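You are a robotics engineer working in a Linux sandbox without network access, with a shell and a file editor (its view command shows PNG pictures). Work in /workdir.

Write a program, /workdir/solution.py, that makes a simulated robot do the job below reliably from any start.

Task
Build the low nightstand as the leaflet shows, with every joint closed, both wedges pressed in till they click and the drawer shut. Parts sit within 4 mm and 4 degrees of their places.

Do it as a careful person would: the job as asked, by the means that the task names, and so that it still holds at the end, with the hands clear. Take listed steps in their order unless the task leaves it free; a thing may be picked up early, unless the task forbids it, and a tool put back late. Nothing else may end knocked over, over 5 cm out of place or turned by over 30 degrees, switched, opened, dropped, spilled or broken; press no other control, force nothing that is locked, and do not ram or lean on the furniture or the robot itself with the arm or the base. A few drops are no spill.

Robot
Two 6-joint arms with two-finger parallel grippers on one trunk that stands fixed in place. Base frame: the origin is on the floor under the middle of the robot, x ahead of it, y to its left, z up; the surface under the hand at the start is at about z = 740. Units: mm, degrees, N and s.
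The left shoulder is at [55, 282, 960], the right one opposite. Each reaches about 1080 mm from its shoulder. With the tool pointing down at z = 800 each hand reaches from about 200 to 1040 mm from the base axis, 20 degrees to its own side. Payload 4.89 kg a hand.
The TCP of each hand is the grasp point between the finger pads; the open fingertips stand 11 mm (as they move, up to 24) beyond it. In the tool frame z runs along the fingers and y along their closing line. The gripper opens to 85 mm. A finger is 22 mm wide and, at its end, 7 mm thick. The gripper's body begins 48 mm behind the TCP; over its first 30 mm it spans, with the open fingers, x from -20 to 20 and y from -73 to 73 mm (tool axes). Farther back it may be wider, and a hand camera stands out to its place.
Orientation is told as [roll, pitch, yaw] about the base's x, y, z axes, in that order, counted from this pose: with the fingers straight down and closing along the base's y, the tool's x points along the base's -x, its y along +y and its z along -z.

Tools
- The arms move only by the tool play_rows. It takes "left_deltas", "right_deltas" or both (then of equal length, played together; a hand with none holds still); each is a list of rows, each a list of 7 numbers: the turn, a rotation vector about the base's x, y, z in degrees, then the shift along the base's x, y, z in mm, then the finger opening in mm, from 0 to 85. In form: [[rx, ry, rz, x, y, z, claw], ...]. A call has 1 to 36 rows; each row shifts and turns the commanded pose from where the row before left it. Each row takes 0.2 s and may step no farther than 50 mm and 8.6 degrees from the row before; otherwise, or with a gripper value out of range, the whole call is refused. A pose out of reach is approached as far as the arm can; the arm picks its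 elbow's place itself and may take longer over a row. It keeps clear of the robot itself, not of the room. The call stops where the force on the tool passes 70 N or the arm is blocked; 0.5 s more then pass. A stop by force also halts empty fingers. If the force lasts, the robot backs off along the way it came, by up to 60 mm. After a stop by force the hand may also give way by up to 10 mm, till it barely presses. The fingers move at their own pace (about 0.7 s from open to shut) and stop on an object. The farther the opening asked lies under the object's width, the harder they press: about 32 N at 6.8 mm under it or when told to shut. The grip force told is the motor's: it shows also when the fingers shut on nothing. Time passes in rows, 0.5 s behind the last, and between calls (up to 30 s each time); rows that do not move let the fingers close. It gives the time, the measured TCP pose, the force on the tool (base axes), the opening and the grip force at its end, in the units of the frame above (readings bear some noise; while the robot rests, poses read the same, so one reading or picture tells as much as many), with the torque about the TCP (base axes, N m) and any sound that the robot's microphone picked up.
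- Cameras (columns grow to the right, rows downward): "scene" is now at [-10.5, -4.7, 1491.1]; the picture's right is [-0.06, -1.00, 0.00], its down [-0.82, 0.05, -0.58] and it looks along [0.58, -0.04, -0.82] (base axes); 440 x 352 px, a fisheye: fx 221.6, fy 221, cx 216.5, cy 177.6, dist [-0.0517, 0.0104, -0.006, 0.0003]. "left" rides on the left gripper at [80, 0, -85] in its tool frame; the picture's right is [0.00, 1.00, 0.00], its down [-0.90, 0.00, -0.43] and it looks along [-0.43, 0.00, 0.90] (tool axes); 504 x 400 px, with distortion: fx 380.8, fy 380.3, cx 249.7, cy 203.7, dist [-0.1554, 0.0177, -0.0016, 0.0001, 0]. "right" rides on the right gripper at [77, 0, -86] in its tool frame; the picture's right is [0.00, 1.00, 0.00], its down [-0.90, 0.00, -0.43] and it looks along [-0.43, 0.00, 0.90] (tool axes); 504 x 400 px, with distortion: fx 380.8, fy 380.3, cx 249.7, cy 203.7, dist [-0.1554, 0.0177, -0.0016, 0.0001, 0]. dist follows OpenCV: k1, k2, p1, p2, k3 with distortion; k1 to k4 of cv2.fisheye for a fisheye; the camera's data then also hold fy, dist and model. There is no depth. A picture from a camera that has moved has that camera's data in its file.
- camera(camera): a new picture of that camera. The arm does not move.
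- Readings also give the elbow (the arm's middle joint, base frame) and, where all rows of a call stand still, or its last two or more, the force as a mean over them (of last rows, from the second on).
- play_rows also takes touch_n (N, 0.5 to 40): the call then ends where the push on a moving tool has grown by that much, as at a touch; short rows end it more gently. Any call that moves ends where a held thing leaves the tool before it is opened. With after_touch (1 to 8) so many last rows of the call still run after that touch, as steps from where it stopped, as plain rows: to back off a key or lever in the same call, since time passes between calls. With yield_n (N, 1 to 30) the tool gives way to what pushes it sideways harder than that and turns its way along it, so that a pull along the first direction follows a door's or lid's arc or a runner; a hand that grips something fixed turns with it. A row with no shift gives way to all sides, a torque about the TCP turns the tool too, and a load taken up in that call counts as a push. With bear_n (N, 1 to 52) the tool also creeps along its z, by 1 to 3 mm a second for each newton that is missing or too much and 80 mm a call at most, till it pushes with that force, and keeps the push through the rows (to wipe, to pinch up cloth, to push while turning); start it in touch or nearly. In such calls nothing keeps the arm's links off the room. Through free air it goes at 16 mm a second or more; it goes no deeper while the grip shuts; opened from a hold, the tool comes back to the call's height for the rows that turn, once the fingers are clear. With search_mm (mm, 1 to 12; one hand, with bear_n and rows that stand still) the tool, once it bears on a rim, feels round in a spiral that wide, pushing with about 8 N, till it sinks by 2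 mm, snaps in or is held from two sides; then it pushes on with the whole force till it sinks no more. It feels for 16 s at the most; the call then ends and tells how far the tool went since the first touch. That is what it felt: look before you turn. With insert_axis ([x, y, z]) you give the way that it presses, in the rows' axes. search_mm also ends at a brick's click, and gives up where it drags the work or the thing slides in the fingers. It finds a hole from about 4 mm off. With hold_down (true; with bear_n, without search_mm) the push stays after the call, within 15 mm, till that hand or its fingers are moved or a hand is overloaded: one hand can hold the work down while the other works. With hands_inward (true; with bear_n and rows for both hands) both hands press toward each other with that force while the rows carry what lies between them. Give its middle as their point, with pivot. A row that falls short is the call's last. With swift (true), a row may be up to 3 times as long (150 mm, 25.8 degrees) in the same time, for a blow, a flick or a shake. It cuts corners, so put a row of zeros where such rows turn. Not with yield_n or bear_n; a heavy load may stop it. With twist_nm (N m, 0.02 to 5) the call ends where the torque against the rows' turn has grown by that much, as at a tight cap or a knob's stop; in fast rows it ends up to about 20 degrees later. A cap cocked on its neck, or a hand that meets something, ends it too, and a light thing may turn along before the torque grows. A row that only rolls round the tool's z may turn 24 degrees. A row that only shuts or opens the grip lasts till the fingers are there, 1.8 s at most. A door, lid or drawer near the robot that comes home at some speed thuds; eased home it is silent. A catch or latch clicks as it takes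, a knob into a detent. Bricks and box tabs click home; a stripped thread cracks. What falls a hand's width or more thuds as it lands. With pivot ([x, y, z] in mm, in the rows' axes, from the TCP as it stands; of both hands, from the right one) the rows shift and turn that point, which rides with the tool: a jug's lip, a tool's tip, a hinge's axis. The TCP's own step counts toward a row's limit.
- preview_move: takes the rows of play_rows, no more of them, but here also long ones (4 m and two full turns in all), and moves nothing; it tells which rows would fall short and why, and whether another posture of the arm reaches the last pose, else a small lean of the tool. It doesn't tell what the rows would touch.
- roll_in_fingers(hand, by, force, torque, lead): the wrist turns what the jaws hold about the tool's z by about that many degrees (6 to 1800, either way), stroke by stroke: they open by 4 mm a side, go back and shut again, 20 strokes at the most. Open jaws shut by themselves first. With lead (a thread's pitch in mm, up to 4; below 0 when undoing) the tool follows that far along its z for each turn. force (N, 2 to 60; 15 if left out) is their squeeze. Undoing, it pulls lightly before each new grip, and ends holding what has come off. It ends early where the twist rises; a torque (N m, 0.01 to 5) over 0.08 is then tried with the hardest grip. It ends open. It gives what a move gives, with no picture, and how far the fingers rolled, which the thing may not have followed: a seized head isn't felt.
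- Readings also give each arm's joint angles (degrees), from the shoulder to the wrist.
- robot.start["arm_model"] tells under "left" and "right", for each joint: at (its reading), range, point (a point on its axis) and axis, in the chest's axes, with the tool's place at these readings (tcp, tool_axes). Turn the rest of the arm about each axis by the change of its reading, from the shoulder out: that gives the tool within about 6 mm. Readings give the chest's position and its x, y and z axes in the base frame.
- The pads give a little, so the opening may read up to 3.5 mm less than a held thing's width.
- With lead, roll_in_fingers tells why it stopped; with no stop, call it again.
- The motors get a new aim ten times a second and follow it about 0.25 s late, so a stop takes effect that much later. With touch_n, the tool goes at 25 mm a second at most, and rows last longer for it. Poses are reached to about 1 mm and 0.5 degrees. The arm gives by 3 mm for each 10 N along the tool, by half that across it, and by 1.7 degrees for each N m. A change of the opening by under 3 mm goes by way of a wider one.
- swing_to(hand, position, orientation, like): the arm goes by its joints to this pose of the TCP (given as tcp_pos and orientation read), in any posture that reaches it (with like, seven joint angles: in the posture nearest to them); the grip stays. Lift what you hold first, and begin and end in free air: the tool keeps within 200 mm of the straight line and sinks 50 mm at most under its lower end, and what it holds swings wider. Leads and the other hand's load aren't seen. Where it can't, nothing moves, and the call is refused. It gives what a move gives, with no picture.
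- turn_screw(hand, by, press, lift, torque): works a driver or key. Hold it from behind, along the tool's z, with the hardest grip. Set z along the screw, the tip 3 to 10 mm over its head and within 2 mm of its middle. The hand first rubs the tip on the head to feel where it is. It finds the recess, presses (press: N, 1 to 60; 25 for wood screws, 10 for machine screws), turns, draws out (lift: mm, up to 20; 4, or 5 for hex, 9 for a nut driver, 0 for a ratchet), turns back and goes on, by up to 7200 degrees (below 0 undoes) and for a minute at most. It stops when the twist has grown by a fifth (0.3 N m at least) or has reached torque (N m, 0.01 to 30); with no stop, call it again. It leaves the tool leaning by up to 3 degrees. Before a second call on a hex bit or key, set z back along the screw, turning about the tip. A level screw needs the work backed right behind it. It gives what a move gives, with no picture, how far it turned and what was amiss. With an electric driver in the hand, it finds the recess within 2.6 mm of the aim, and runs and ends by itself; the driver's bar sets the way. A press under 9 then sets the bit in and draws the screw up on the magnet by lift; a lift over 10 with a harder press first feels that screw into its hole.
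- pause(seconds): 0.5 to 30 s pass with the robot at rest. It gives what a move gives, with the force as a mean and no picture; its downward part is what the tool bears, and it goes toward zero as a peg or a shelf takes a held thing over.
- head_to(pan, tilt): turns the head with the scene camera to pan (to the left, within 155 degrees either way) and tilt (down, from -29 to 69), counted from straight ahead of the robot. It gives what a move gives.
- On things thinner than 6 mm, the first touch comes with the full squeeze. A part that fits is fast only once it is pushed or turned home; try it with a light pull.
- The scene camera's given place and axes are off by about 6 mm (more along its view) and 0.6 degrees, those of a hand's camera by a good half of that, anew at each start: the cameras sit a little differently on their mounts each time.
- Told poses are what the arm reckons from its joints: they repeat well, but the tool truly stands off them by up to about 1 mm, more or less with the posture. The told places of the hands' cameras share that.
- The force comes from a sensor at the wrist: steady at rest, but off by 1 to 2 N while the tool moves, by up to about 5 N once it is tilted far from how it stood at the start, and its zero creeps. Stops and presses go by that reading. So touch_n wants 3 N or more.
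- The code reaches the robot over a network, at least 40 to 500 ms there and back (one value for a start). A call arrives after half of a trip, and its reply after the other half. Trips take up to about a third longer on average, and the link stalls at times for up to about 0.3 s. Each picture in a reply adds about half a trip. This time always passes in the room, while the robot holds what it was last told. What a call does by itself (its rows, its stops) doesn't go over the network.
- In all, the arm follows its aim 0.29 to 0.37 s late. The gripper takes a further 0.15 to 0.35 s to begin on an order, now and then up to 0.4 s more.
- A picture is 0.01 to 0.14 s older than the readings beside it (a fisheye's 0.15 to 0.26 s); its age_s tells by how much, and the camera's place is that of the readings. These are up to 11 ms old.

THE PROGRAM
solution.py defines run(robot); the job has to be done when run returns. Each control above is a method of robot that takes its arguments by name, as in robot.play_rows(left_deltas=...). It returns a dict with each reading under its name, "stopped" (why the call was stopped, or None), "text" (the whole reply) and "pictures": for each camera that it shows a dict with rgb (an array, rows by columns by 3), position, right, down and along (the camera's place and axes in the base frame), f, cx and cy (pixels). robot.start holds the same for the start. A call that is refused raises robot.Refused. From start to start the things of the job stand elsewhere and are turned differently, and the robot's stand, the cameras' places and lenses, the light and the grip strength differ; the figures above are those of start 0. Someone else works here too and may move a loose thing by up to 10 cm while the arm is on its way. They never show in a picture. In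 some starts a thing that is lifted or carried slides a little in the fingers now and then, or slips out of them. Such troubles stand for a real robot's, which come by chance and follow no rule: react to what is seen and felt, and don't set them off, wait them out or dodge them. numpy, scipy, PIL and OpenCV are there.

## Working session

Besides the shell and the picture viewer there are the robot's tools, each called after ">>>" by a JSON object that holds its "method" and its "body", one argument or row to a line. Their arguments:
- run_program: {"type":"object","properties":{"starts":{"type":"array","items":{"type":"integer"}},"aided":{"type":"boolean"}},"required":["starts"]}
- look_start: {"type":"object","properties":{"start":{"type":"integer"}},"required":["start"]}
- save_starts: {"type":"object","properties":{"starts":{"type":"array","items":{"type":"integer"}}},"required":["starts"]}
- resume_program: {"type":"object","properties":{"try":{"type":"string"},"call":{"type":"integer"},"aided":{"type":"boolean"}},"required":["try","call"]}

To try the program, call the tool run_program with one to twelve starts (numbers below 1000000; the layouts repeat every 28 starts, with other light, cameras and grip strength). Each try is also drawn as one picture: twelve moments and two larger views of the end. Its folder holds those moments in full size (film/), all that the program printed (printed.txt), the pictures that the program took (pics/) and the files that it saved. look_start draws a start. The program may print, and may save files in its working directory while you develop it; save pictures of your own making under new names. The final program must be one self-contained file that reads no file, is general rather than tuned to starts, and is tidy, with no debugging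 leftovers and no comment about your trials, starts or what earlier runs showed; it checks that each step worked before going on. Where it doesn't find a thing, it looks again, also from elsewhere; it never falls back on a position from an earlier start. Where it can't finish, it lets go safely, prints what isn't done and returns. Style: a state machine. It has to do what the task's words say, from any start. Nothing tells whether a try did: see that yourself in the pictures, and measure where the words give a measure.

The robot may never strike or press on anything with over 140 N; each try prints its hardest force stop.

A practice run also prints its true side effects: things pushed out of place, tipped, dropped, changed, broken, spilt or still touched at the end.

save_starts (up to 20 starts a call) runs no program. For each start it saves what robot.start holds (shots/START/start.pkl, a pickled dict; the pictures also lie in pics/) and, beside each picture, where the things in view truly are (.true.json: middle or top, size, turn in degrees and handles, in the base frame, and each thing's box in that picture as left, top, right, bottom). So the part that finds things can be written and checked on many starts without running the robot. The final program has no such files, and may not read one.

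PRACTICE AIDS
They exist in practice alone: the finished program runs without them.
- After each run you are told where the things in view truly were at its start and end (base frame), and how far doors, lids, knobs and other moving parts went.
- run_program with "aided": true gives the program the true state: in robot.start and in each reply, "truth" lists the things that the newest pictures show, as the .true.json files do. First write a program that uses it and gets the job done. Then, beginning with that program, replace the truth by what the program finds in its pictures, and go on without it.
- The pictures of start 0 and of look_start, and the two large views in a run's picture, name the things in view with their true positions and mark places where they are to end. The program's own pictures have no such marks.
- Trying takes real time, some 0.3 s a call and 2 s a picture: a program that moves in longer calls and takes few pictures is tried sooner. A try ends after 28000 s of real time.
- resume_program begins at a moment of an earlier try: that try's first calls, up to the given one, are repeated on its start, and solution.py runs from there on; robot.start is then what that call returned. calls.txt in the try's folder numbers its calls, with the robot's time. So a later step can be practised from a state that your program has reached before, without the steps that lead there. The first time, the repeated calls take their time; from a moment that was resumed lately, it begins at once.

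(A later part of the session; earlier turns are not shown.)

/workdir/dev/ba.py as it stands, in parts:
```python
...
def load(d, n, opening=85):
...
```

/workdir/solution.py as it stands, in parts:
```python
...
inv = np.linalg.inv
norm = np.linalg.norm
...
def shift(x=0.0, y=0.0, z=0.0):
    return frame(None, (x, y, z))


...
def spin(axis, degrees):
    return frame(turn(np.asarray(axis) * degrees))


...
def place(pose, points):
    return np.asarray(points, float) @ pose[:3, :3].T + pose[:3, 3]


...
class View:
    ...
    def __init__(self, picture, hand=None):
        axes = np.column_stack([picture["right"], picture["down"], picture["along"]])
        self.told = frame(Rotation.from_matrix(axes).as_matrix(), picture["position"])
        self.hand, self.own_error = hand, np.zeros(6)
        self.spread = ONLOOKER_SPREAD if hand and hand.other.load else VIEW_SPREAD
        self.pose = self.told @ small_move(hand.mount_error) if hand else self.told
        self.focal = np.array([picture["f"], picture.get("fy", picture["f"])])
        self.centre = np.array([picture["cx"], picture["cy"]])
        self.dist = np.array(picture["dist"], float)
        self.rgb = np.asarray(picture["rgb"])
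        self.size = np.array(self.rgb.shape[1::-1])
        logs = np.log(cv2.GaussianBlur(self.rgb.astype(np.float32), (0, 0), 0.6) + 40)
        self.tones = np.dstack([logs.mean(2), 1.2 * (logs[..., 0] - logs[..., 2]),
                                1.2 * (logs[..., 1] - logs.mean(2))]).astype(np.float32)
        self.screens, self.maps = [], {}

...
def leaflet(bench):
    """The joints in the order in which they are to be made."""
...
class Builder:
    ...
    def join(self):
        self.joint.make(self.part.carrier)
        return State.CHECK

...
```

View /workdir/runs/041_start25/film.png

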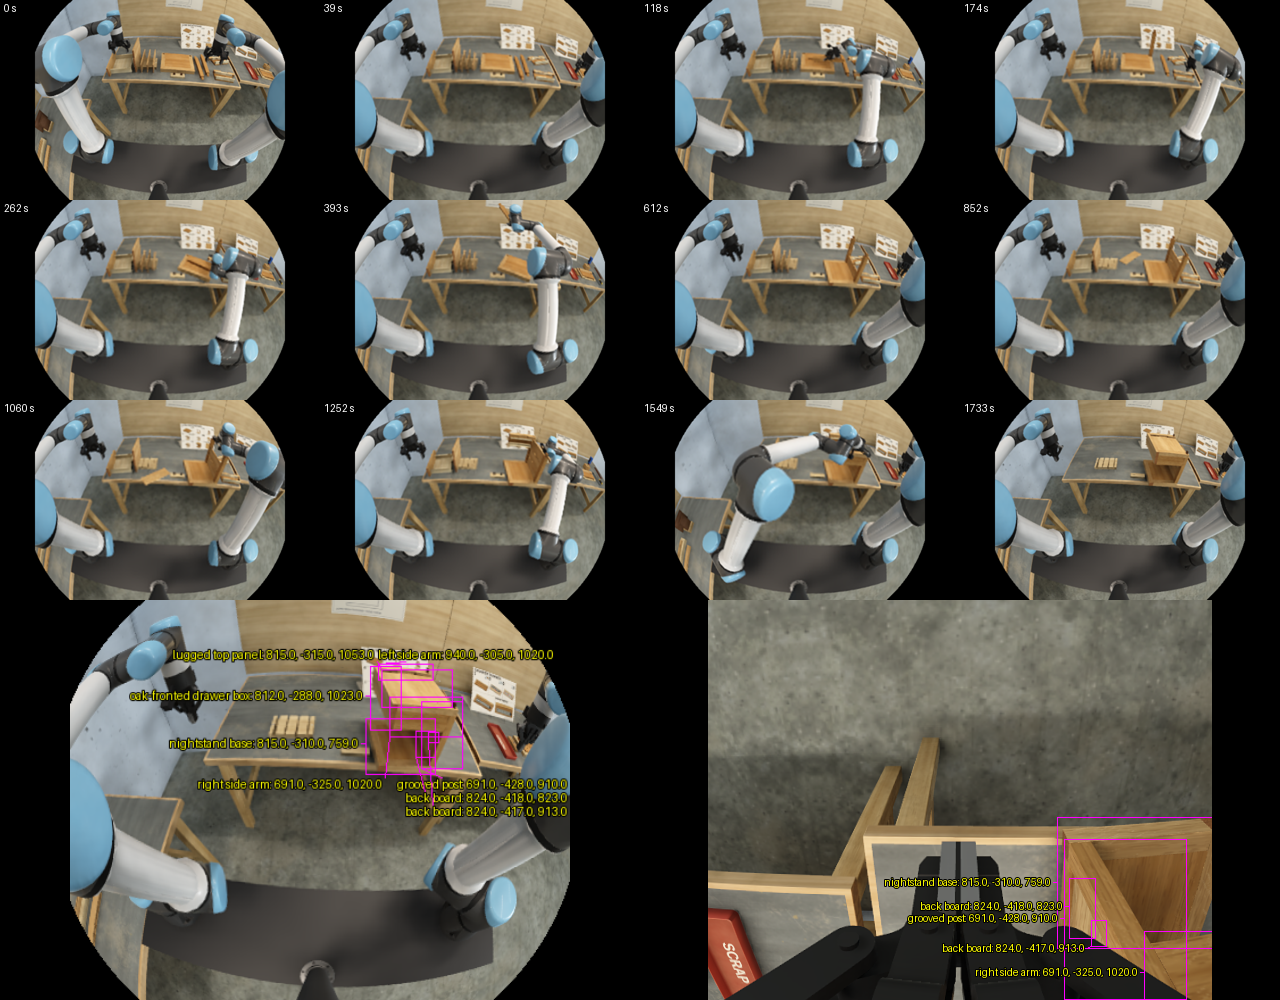

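```bash
cd /workdir; cat > /tmp/m.py <<'E'
import numpy as np, solution as s
from solution import *
# true end places copied from the run's report: base(x,y,turn), right post, left post, left arm, right arm, panel, drawer, lw, rw, boards
D={20:((817,-311,-175),(693,-429,910),(959,-408,910),(942,-306,1020),(694,-326,1020),(818,-317,1053),(815,-289,1023),(958,-405,1079),(693,-427,1079),(827,-420,823),(827,-419,913),None),
21:((813,-309,-176),(688,-427,910),(954,-407,910),(938,-305,1020),(689,-324,1020),(813,-315,1053),(812,-287,1023),None,None,(822,-418,823),(822,-417,913),(821,-415,1002)),
22:((814,-309,-174),(692,-429,910),(957,-403,910),(939,-302,1020),(690,-326,1020),(814,-314,1053),(811,-287,1023),(957,-401,1079),(692,-427,1079),(825,-418,823),(825,-416,913),None),
23:((815,-312,-174),(693,-432,910),(958,-406,910),(940,-305,1020),(691,-329,1020),(815,-317,1053),(813,-290,1023),(958,-403,1079),(692,-429,1079),(826,-420,823),(825,-419,913),None),
24:((817,-313,-176),(692,-430,910),(958,-412,910),(943,-310,1020),(693,-327,1020),(818,-319,1053),(817,-291,1023),None,None,(826,-422,823),(825,-421,913),(826,-420,1002)),
25:((815,-310,-175),(691,-428,910),(956,-406,910),(940,-305,1020),(691,-325,1020),(815,-315,1053),(812,-288,1023),(956,-403,1079),(690,-425,1079),(824,-418,823),(824,-417,913),None),
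26:((810,-307,-174),(689,-428,910),(954,-400,910),(935,-299,1020),(686,-325,1020),(811,-312,1053),(807,-285,1023),(953,-397,1079),(688,-425,1079),(822,-415,823),(822,-414,913),None),
27:((815,-310,-175),(691,-428,910),(956,-407,910),(940,-306,1020),(691,-326,1020),(815,-316,1053),(813,-288,1023),None,None,(824,-419,823),(824,-418,913),(824,-416,1002)),
43:((814,-309,-175),(691,-428,910),None,(939,-303,1020),(690,-326,1020),(815,-315,1053),(811,-287,1023),(956,-402,1079),(691,-426,1079),(825,-418,823),(824,-416,913),None),
44:((813,-310,-175),(691,-430,910),(956,-406,910),(939,-304,1020),(690,-327,1020),(814,-316,1053),(813,-288,1023),(956,-403,1079),(690,-427,1079),(823,-419,823),(824,-418,913),None),
45:((813,-308,-174),(692,-430,910),(957,-400,910),(938,-300,1020),(689,-327,1020),(813,-313,1053),(810,-286,1023),(956,-398,1079),(692,-427,1079),(825,-416,823),(825,-415,913),None),
46:((814,-310,-176),(689,-427,910),(954,-408,910),(939,-307,1020),(689,-325,1020),(814,-315,1053),(813,-288,1023),(954,-406,1079),(688,-425,1079),(822,-419,823),(822,-418,913),None)}
J={j.name:j for j in leaflet(None)}
names=['right post','left post','left side arm','right side arm','top panel','drawer','left wedge','right wedge','lowest back board','middle back board','top back board']
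print(names)
for k,d in D.items():
    a,b=(d[1],d[2]) if d[2] else (d[4],d[3])
    yaw=np.degrees(np.arctan2(b[1]-a[1],b[0]-a[0]))-90
    B=shift(d[0][0],d[0][1],740)@spin(Z,yaw)
    print(k,round(yaw,1),' '.join('      -       ' if p is None else '%4.1f,%4.1f,%4.1f'%tuple(place(inv(B),p)-place(J[n].seat,J[n].shape.middle)) for n,p in zip(names,d[1:])))
E
PYTHONPATH=. python /tmp/m.py; ls runs/041_start21/pics | tail -40 | grep png | tr '\n' ' '
cat > /tmp/mo.py <<'E'
import cv2,glob,json,numpy as np
def best(run,target,n=1):
    out=[]
    fs=sorted(glob.glob(f'/workdir/runs/{run}/pics/*.png'))[-32:]
    for f in fs:
        j=json.load(open(f[:-4]+'.json')); p=np.array(j['position']); q=np.array(target)-p
        z=q@np.array(j['along'])
        if z<50: continue
        u=j['cx']+j['f']*(q@np.array(j['right']))/z; v=j['cy']+j['f']*(q@np.array(j['down']))/z
        if 60<u<440 and 50<v<350: out.append((f,int(u),int(v),z))
    return out
rows=[]
for run,lw,rw in (('041_start21',(954,-404,1079),(688,-425,1079)),('041_start24',(958,-409,1079),(692,-428,1079)),('041_start27',(956,-404,1079),(691,-426,1079)),('041_start20',(958,-405,1079),(693,-427,1079))):
    row=[]
    for t in (lw,rw):
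        c=[x for x in best(run,t) if x[3]<330][-2:]
        for f,u,v,z in c:
            im=cv2.copyMakeBorder(cv2.imread(f),80,80,80,80,0)[v:v+160,u:u+160][::-1,::-1]
            im=cv2.resize(im,(320,320),interpolation=cv2.INTER_CUBIC); cv2.putText(im,run[4:]+' '+f.split('/')[-1],(4,16),0,.5,(0,255,255),1); row.append(im)
        while len(row)%2 or not row: row.append(np.zeros((320,320,3),np.uint8))
    while len(row)<4: row.append(np.zeros((320,320,3),np.uint8))
    rows.append(np.hstack(row))
cv2.imwrite('/tmp/wedges.png',np.vstack(rows))
ims=[]
for n in (20,21,22,23,24,25,26,27,43,44,45,46):
    im=cv2.imread(sorted(glob.glob(f'/workdir/runs/041_start{n}/film/*.png'))[-1]); h,w=im.shape[:2]
    im=cv2.resize(im[:int(h*.55),int(w*.2):int(w*.95)],(420,246),interpolation=cv2.INTER_CUBIC); cv2.putText(im,str(n),(4,16),0,.6,(0,255,255),2); ims.append(im)
cv2.imwrite('/tmp/ends.png',np.vstack([np.hstack(ims[i:i+3]) for i in range(0,12,3)]))
E
python /tmp/mo.py
```

```text
518_left.png 521_right.png 524_left.png 529_left.png 531_right.png 534_left.png 536_right.png 543_right.png 546_left.png 548_left.png 552_left.png 555_left.png 557_right.png 568_left.png 571_right.png 573_right.png 576_left.png 583_left.png 586_right.png 588_right.png Traceback (most recent call last):
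  File "/tmp/m.py", line 1, in <module>
    import numpy as np, solution as s
  File "/workdir/solution.py", line 15, in <module>
    import cv2
ModuleNotFoundError: No module named 'cv2'
```

View /tmp/wedges.png

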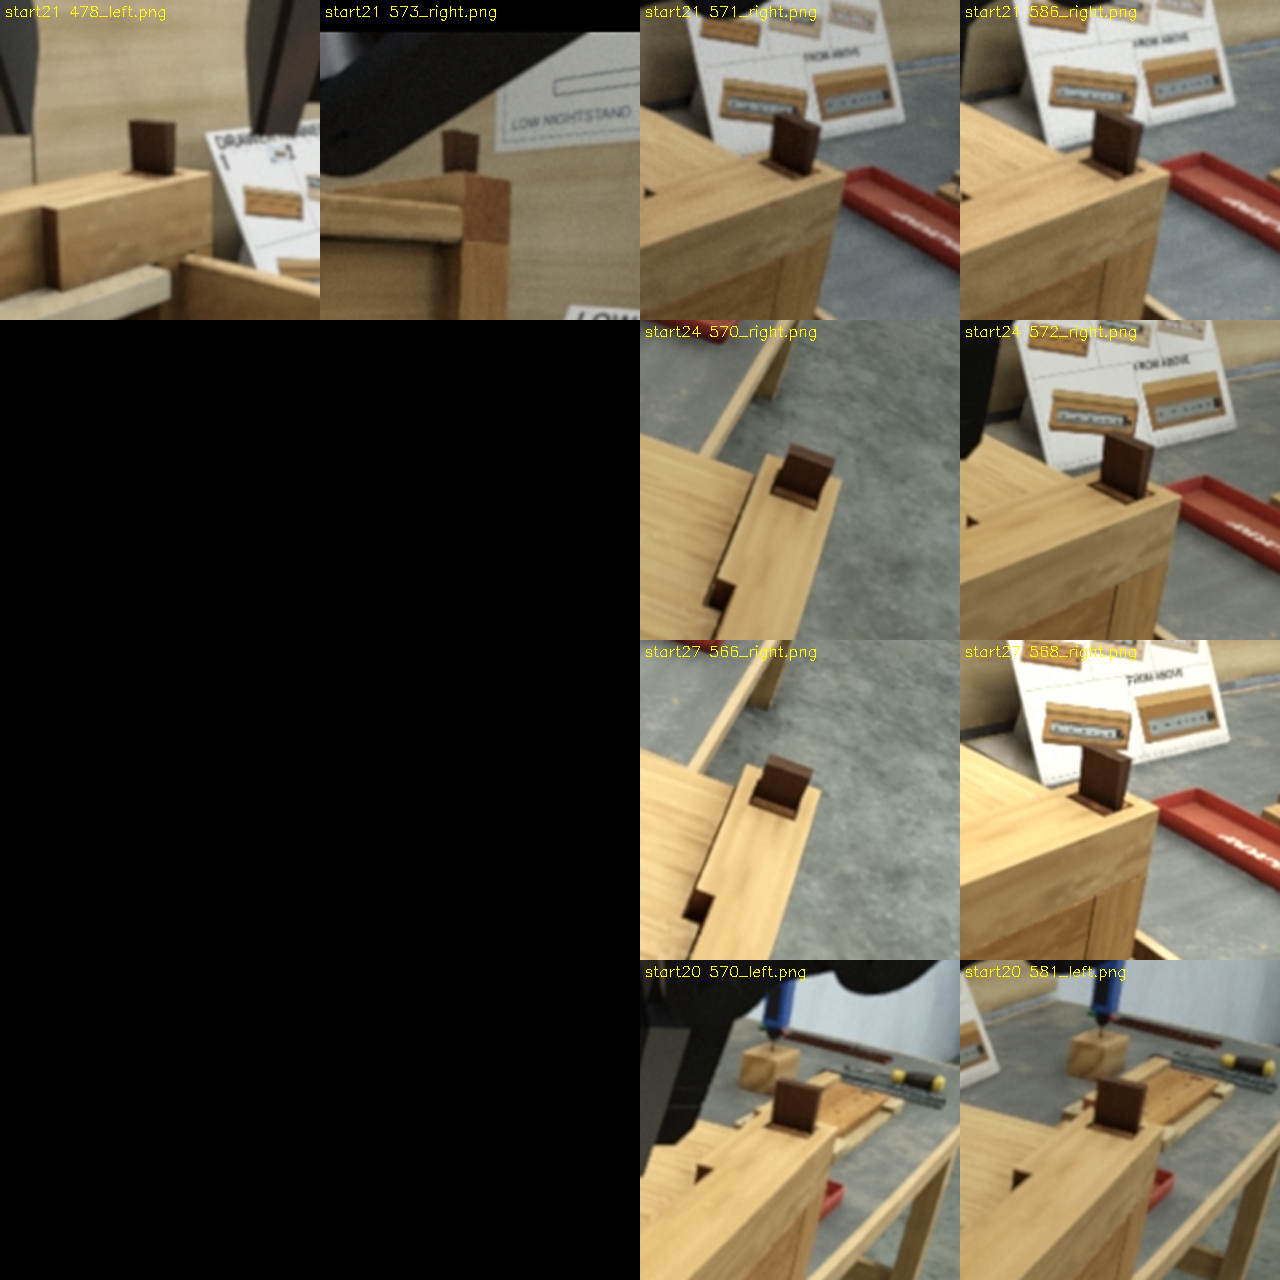

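View /tmp/ends.png

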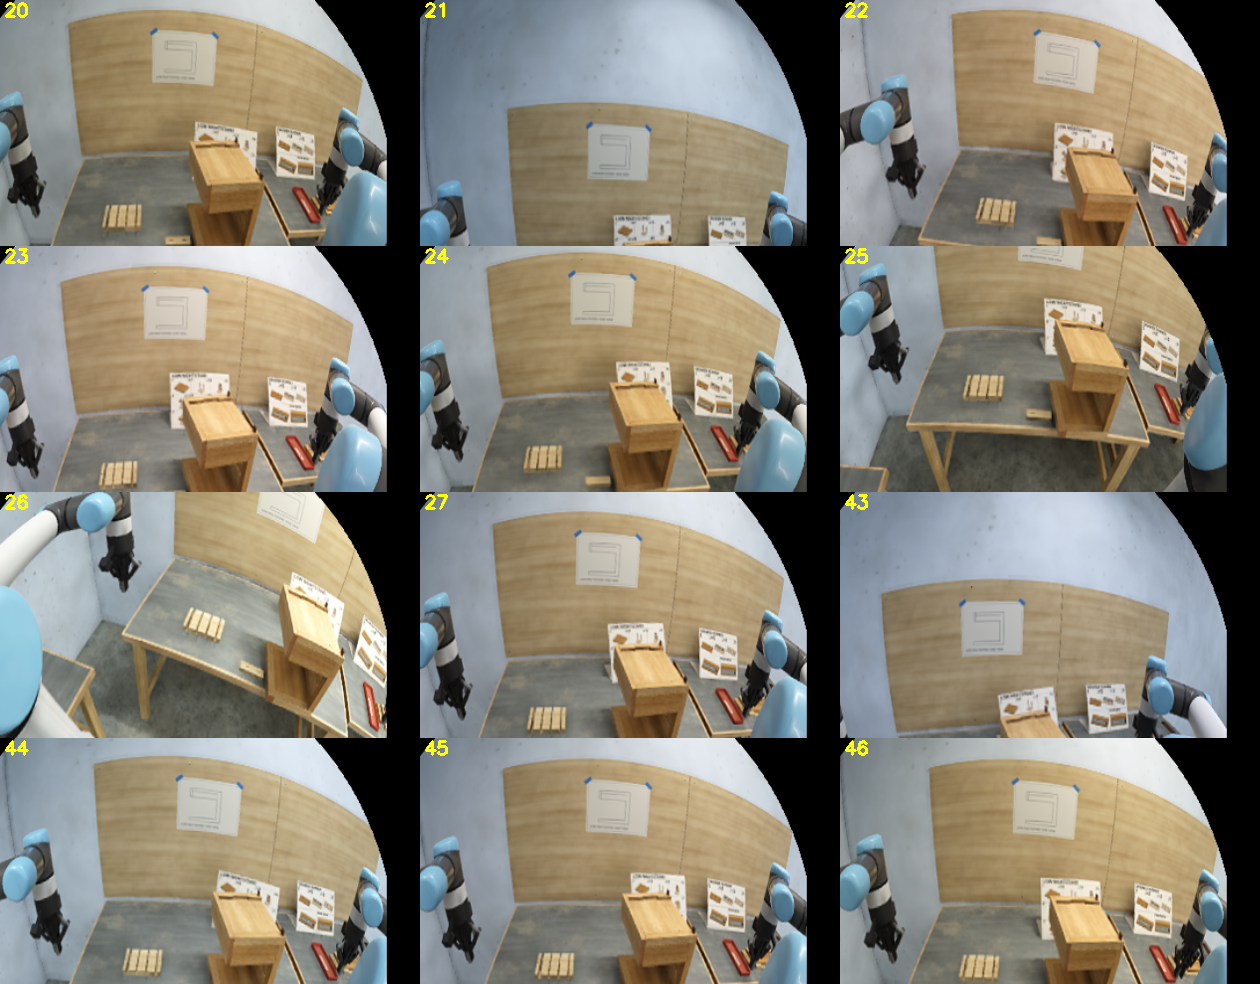

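```bash
cd /workdir; sed -i '1i import sys; sys.path.insert(0,"/workdir")' /tmp/m.py; python /tmp/m.py
cat > /tmp/mo2.py <<'E'
import cv2,glob,json,numpy as np
def seen(run,target,last):
    out=[]
    for f in sorted(glob.glob(f'/workdir/runs/{run}/pics/*.png'))[-last:]:
        j=json.load(open(f[:-4]+'.json')); q=np.array(target)-np.array(j['position']); z=q@np.array(j['along'])
        if z<50: continue
        x,y=q@np.array(j['right'])/z,q@np.array(j['down'])/z; k=1-.15*min(x*x+y*y,1)
        u,v=j['cx']+j['f']*x*k,j['cy']+j['f']*y*k
        if 20<u<484 and 20<v<380: out.append((f,int(u),int(v),z))
    return out
def crop(f,u,v,z,tag,r):
    im=cv2.copyMakeBorder(cv2.imread(f),r,r,r,r,0)[v:v+2*r,u:u+2*r][::-1,::-1]
    im=cv2.resize(im,(256,256),interpolation=cv2.INTER_CUBIC); cv2.putText(im,tag+' '+f.split('/')[-1],(4,16),0,.5,(0,255,255),1); return im
tiles=[]
for n,lw in ((24,(958,-409,1079)),(27,(956,-404,1079))):
    c=seen(f'041_start{n}',lw,28); c=sorted(sorted(c,key=lambda x:x[3])[:5]); tiles+=[crop(*x,str(n),55) for x in c]+[np.zeros((256,256,3),np.uint8)]*(5-len(c))
for n in (20,22,23,25,26,43,44,45,46):
    c=seen(f'041_start{n}',(824,-416,1030),24); tiles.append(crop(*c[len(c)//2],str(n)+' top board',190))
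tiles.append(np.zeros((256,256,3),np.uint8))
M=np.vstack([np.hstack(tiles[i:i+5]) for i in range(0,20,5)])
E=np.hstack([cv2.resize(cv2.imread(sorted(glob.glob(f'/workdir/runs/041_start{n}/film/*.png'))[-1])[150:,60:400],(640,380),interpolation=cv2.INTER_CUBIC) for n in (21,43)])
cv2.imwrite('/tmp/w2.png',np.vstack([M,E]))
E
python /tmp/mo2.py
```

```text
['right post', 'left post', 'left side arm', 'right side arm', 'top panel', 'drawer', 'left wedge', 'right wedge', 'lowest back board', 'middle back board', 'top back board']
20 -85.5 -2.1, 0.1, 0.0 -2.1, 0.9, 0.0 -4.6, 0.0,-2.0 -4.2, 1.2,-2.0 -5.4, 0.5,-2.0 -4.6,-0.3,-1.8 -5.2, 0.2, 0.4 -4.1, 0.3, 0.4 -0.6, 1.4, 0.0 -1.5, 1.5, 0.0       -       
21 -85.7 -1.7,-0.5, 0.0 -1.7, 0.3, 0.0 -4.1,-0.1,-2.0 -3.8, 0.2,-2.0 -5.5,-0.4,-2.0 -4.5, 0.7,-1.8       -              -        -0.6, 0.8, 0.0 -1.6, 0.9, 0.0 -3.7, 0.0,-1.0
22 -84.4 -2.5,-0.1, 0.0 -2.5, 0.1, 0.0 -4.3, 0.1,-2.0 -4.7,-0.1,-2.0 -6.5,-0.5,-2.0 -4.7,-0.8,-1.7 -4.5, 0.3, 0.4 -4.5, 0.1, 0.4 -0.4, 0.3, 0.0 -2.4, 0.5, 0.0       -       
23 -84.4 -2.5,-0.1, 0.0 -2.5, 0.1, 0.0 -4.3, 0.1,-2.0 -4.7,-0.1,-2.0 -6.5,-0.5,-2.0 -4.6, 0.2,-1.7 -5.5, 0.4, 0.4 -5.6,-0.8, 0.4 -1.4, 0.4, 0.0 -2.5,-0.5, 0.0       -       
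24 -86.1 -1.7, 0.4, 0.0 -1.7, 1.0, 0.0 -4.0, 0.9,-2.0 -3.9, 0.3,-2.0 -5.4, 0.6,-2.0 -4.4, 1.5,-1.8       -              -        -0.6, 1.6, 0.0 -1.7, 0.7, 0.0 -2.6, 1.8,-1.0
25 -85.3 -2.7,-0.3, 0.0 -2.7,-0.4, 0.0 -4.1,-0.0,-2.0 -4.8, 0.2,-2.0 -6.5,-0.4,-2.0 -4.7,-1.2,-1.7 -5.7,-0.2, 0.4 -5.7,-1.1, 0.4 -1.6, 0.0, 0.0 -2.6, 0.1, 0.0       -       
26 -84.0 -2.4,-0.0, 0.0 -2.4, 0.4, 0.0 -4.3, 0.1,-2.0 -4.6,-0.2,-2.0 -6.4, 0.5,-2.0 -4.7,-0.7,-1.8 -5.5,-0.2, 0.4 -5.5,-0.7, 0.4 -1.3, 0.6, 0.0 -2.3, 0.7, 0.0       -       
27 -85.5 -2.2, 0.1, 0.0 -2.2,-0.1, 0.0 -3.6,-0.1,-2.0 -3.3, 0.1,-2.0 -5.5,-0.5,-2.0 -4.6,-0.3,-1.7       -              -        -0.6, 0.4, 0.0 -1.6, 0.4, 0.0 -3.6, 0.6,-1.0
43 -84.7 -2.8,-0.4, 0.0       -        -4.0, 0.0,-2.0 -4.0,-0.0,-2.0 -5.4, 0.4,-2.0 -4.7,-1.0,-1.8 -4.3,-0.2, 0.4 -4.8,-0.2, 0.4 -0.5, 0.9, 0.0 -2.5, 0.1, 0.0       -       
44 -84.8 -1.5, 0.7, 0.0 -1.5, 0.8, 0.0 -4.1, 1.0,-2.0 -3.7, 1.0,-2.0 -5.4, 0.5,-2.0 -4.4, 2.0,-1.8 -4.5, 1.0, 0.4 -4.6,-0.1, 0.4 -0.5, 0.1, 0.0 -1.4, 1.2, 0.0       -       
45 -83.5 -2.4,-1.0, 0.0 -2.4,-0.3, 0.0 -3.4, 0.1,-2.0 -4.6,-0.4,-2.0 -6.5,-0.6,-2.0 -4.7,-0.5,-1.8 -4.5,-1.0, 0.4 -5.4,-0.6, 0.4 -1.3,-0.2, 0.0 -2.3,-0.1, 0.0       -       
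46 -85.9 -2.2,-0.0, 0.0 -2.2,-0.4, 0.0 -3.6,-0.1,-2.0 -3.5,-0.8,-2.0 -6.5,-0.4,-2.0 -4.5, 0.6,-1.8 -4.2,-0.2, 0.4 -4.3,-0.9, 0.4 -0.7, 0.2, 0.0 -1.7, 0.3, 0.0       -       
```

View /tmp/w2.png

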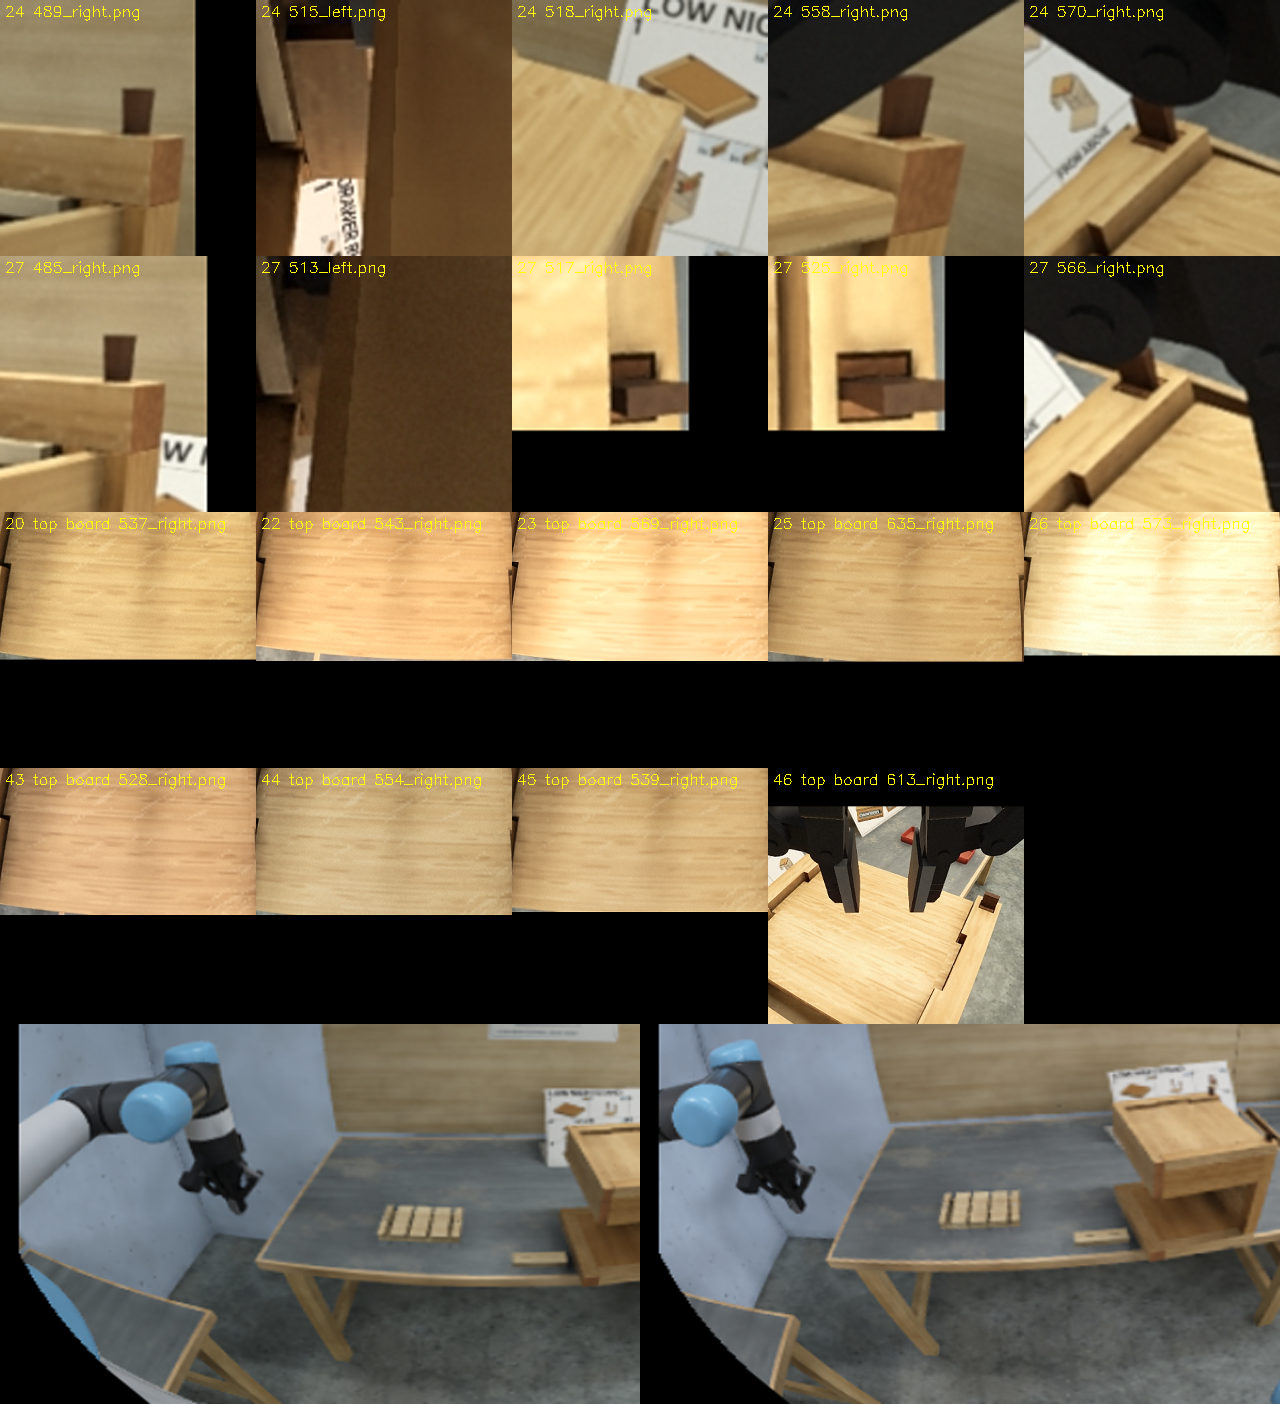

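```bash
cd /workdir; cat > /tmp/mo3.py <<'E'
import cv2,glob,json,numpy as np
tiles=[]
for n in (20,22,23,25,26,43,44,45,46):
    best=None
    for f in sorted(glob.glob(f'/workdir/runs/041_start{n}/pics/*.png'))[-52:-24]:
        j=json.load(open(f[:-4]+'.json')); p=np.array(j['position']); sc=0
        for t in [(x,-418+(x-824)*.08,z) for x in (720,780,840,900,940) for z in (960,1000,1045)]:
            q=np.array(t)-p; z=q@np.array(j['along'])
            if z>100: sc+=abs(q@np.array(j['right'])/z)<.6 and abs(q@np.array(j['down'])/z)<.45
        q=np.array((824,-418,1000))-p; sc*=abs(q[1])/np.linalg.norm(q)
        if best is None or sc>best[0]: best=(sc,f)
    im=cv2.resize(cv2.imread(best[1])[::-1,::-1],(420,333)); cv2.putText(im,f'{n} '+best[1].split('/')[-1],(4,16),0,.55,(0,255,255),2); tiles.append(im)
cv2.imwrite('/tmp/b3.png',np.vstack([np.hstack(tiles[i:i+3]) for i in (0,3,6)]))
E
python /tmp/mo3.py; cmp solution.py runs/041_start46/solution.py && echo unchanged; grep -n -i "open(\|pickle\|truth\|imwrite\|/workdir\|trial\|start [0-9]" solution.py; grep -n "print(" solution.py; wc -l solution.py
```

```text
unchanged
2734:        self.reopen(joint.part)
2737:    def reopen(self, part):
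2767:                self.reopen(thing)
2644:            print(f"{self.state.name}: {trouble}")
2801:                    print(f"LEAVE: {trouble}")
2803:        print("Not done: " + ", ".join(undone) if undone else "The nightstand is built.")
2810 solution.py
```

View /tmp/b3.png

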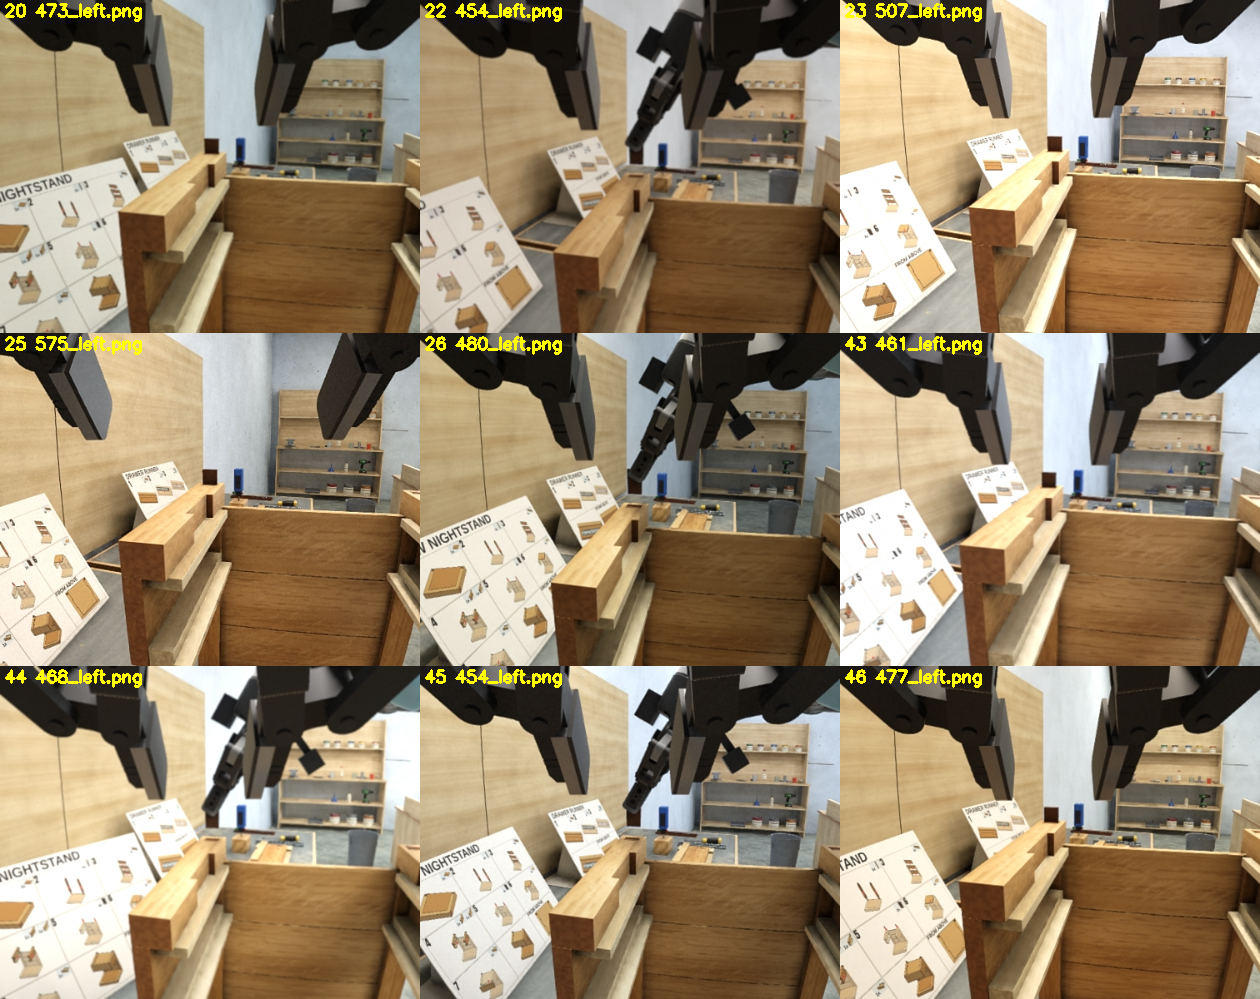

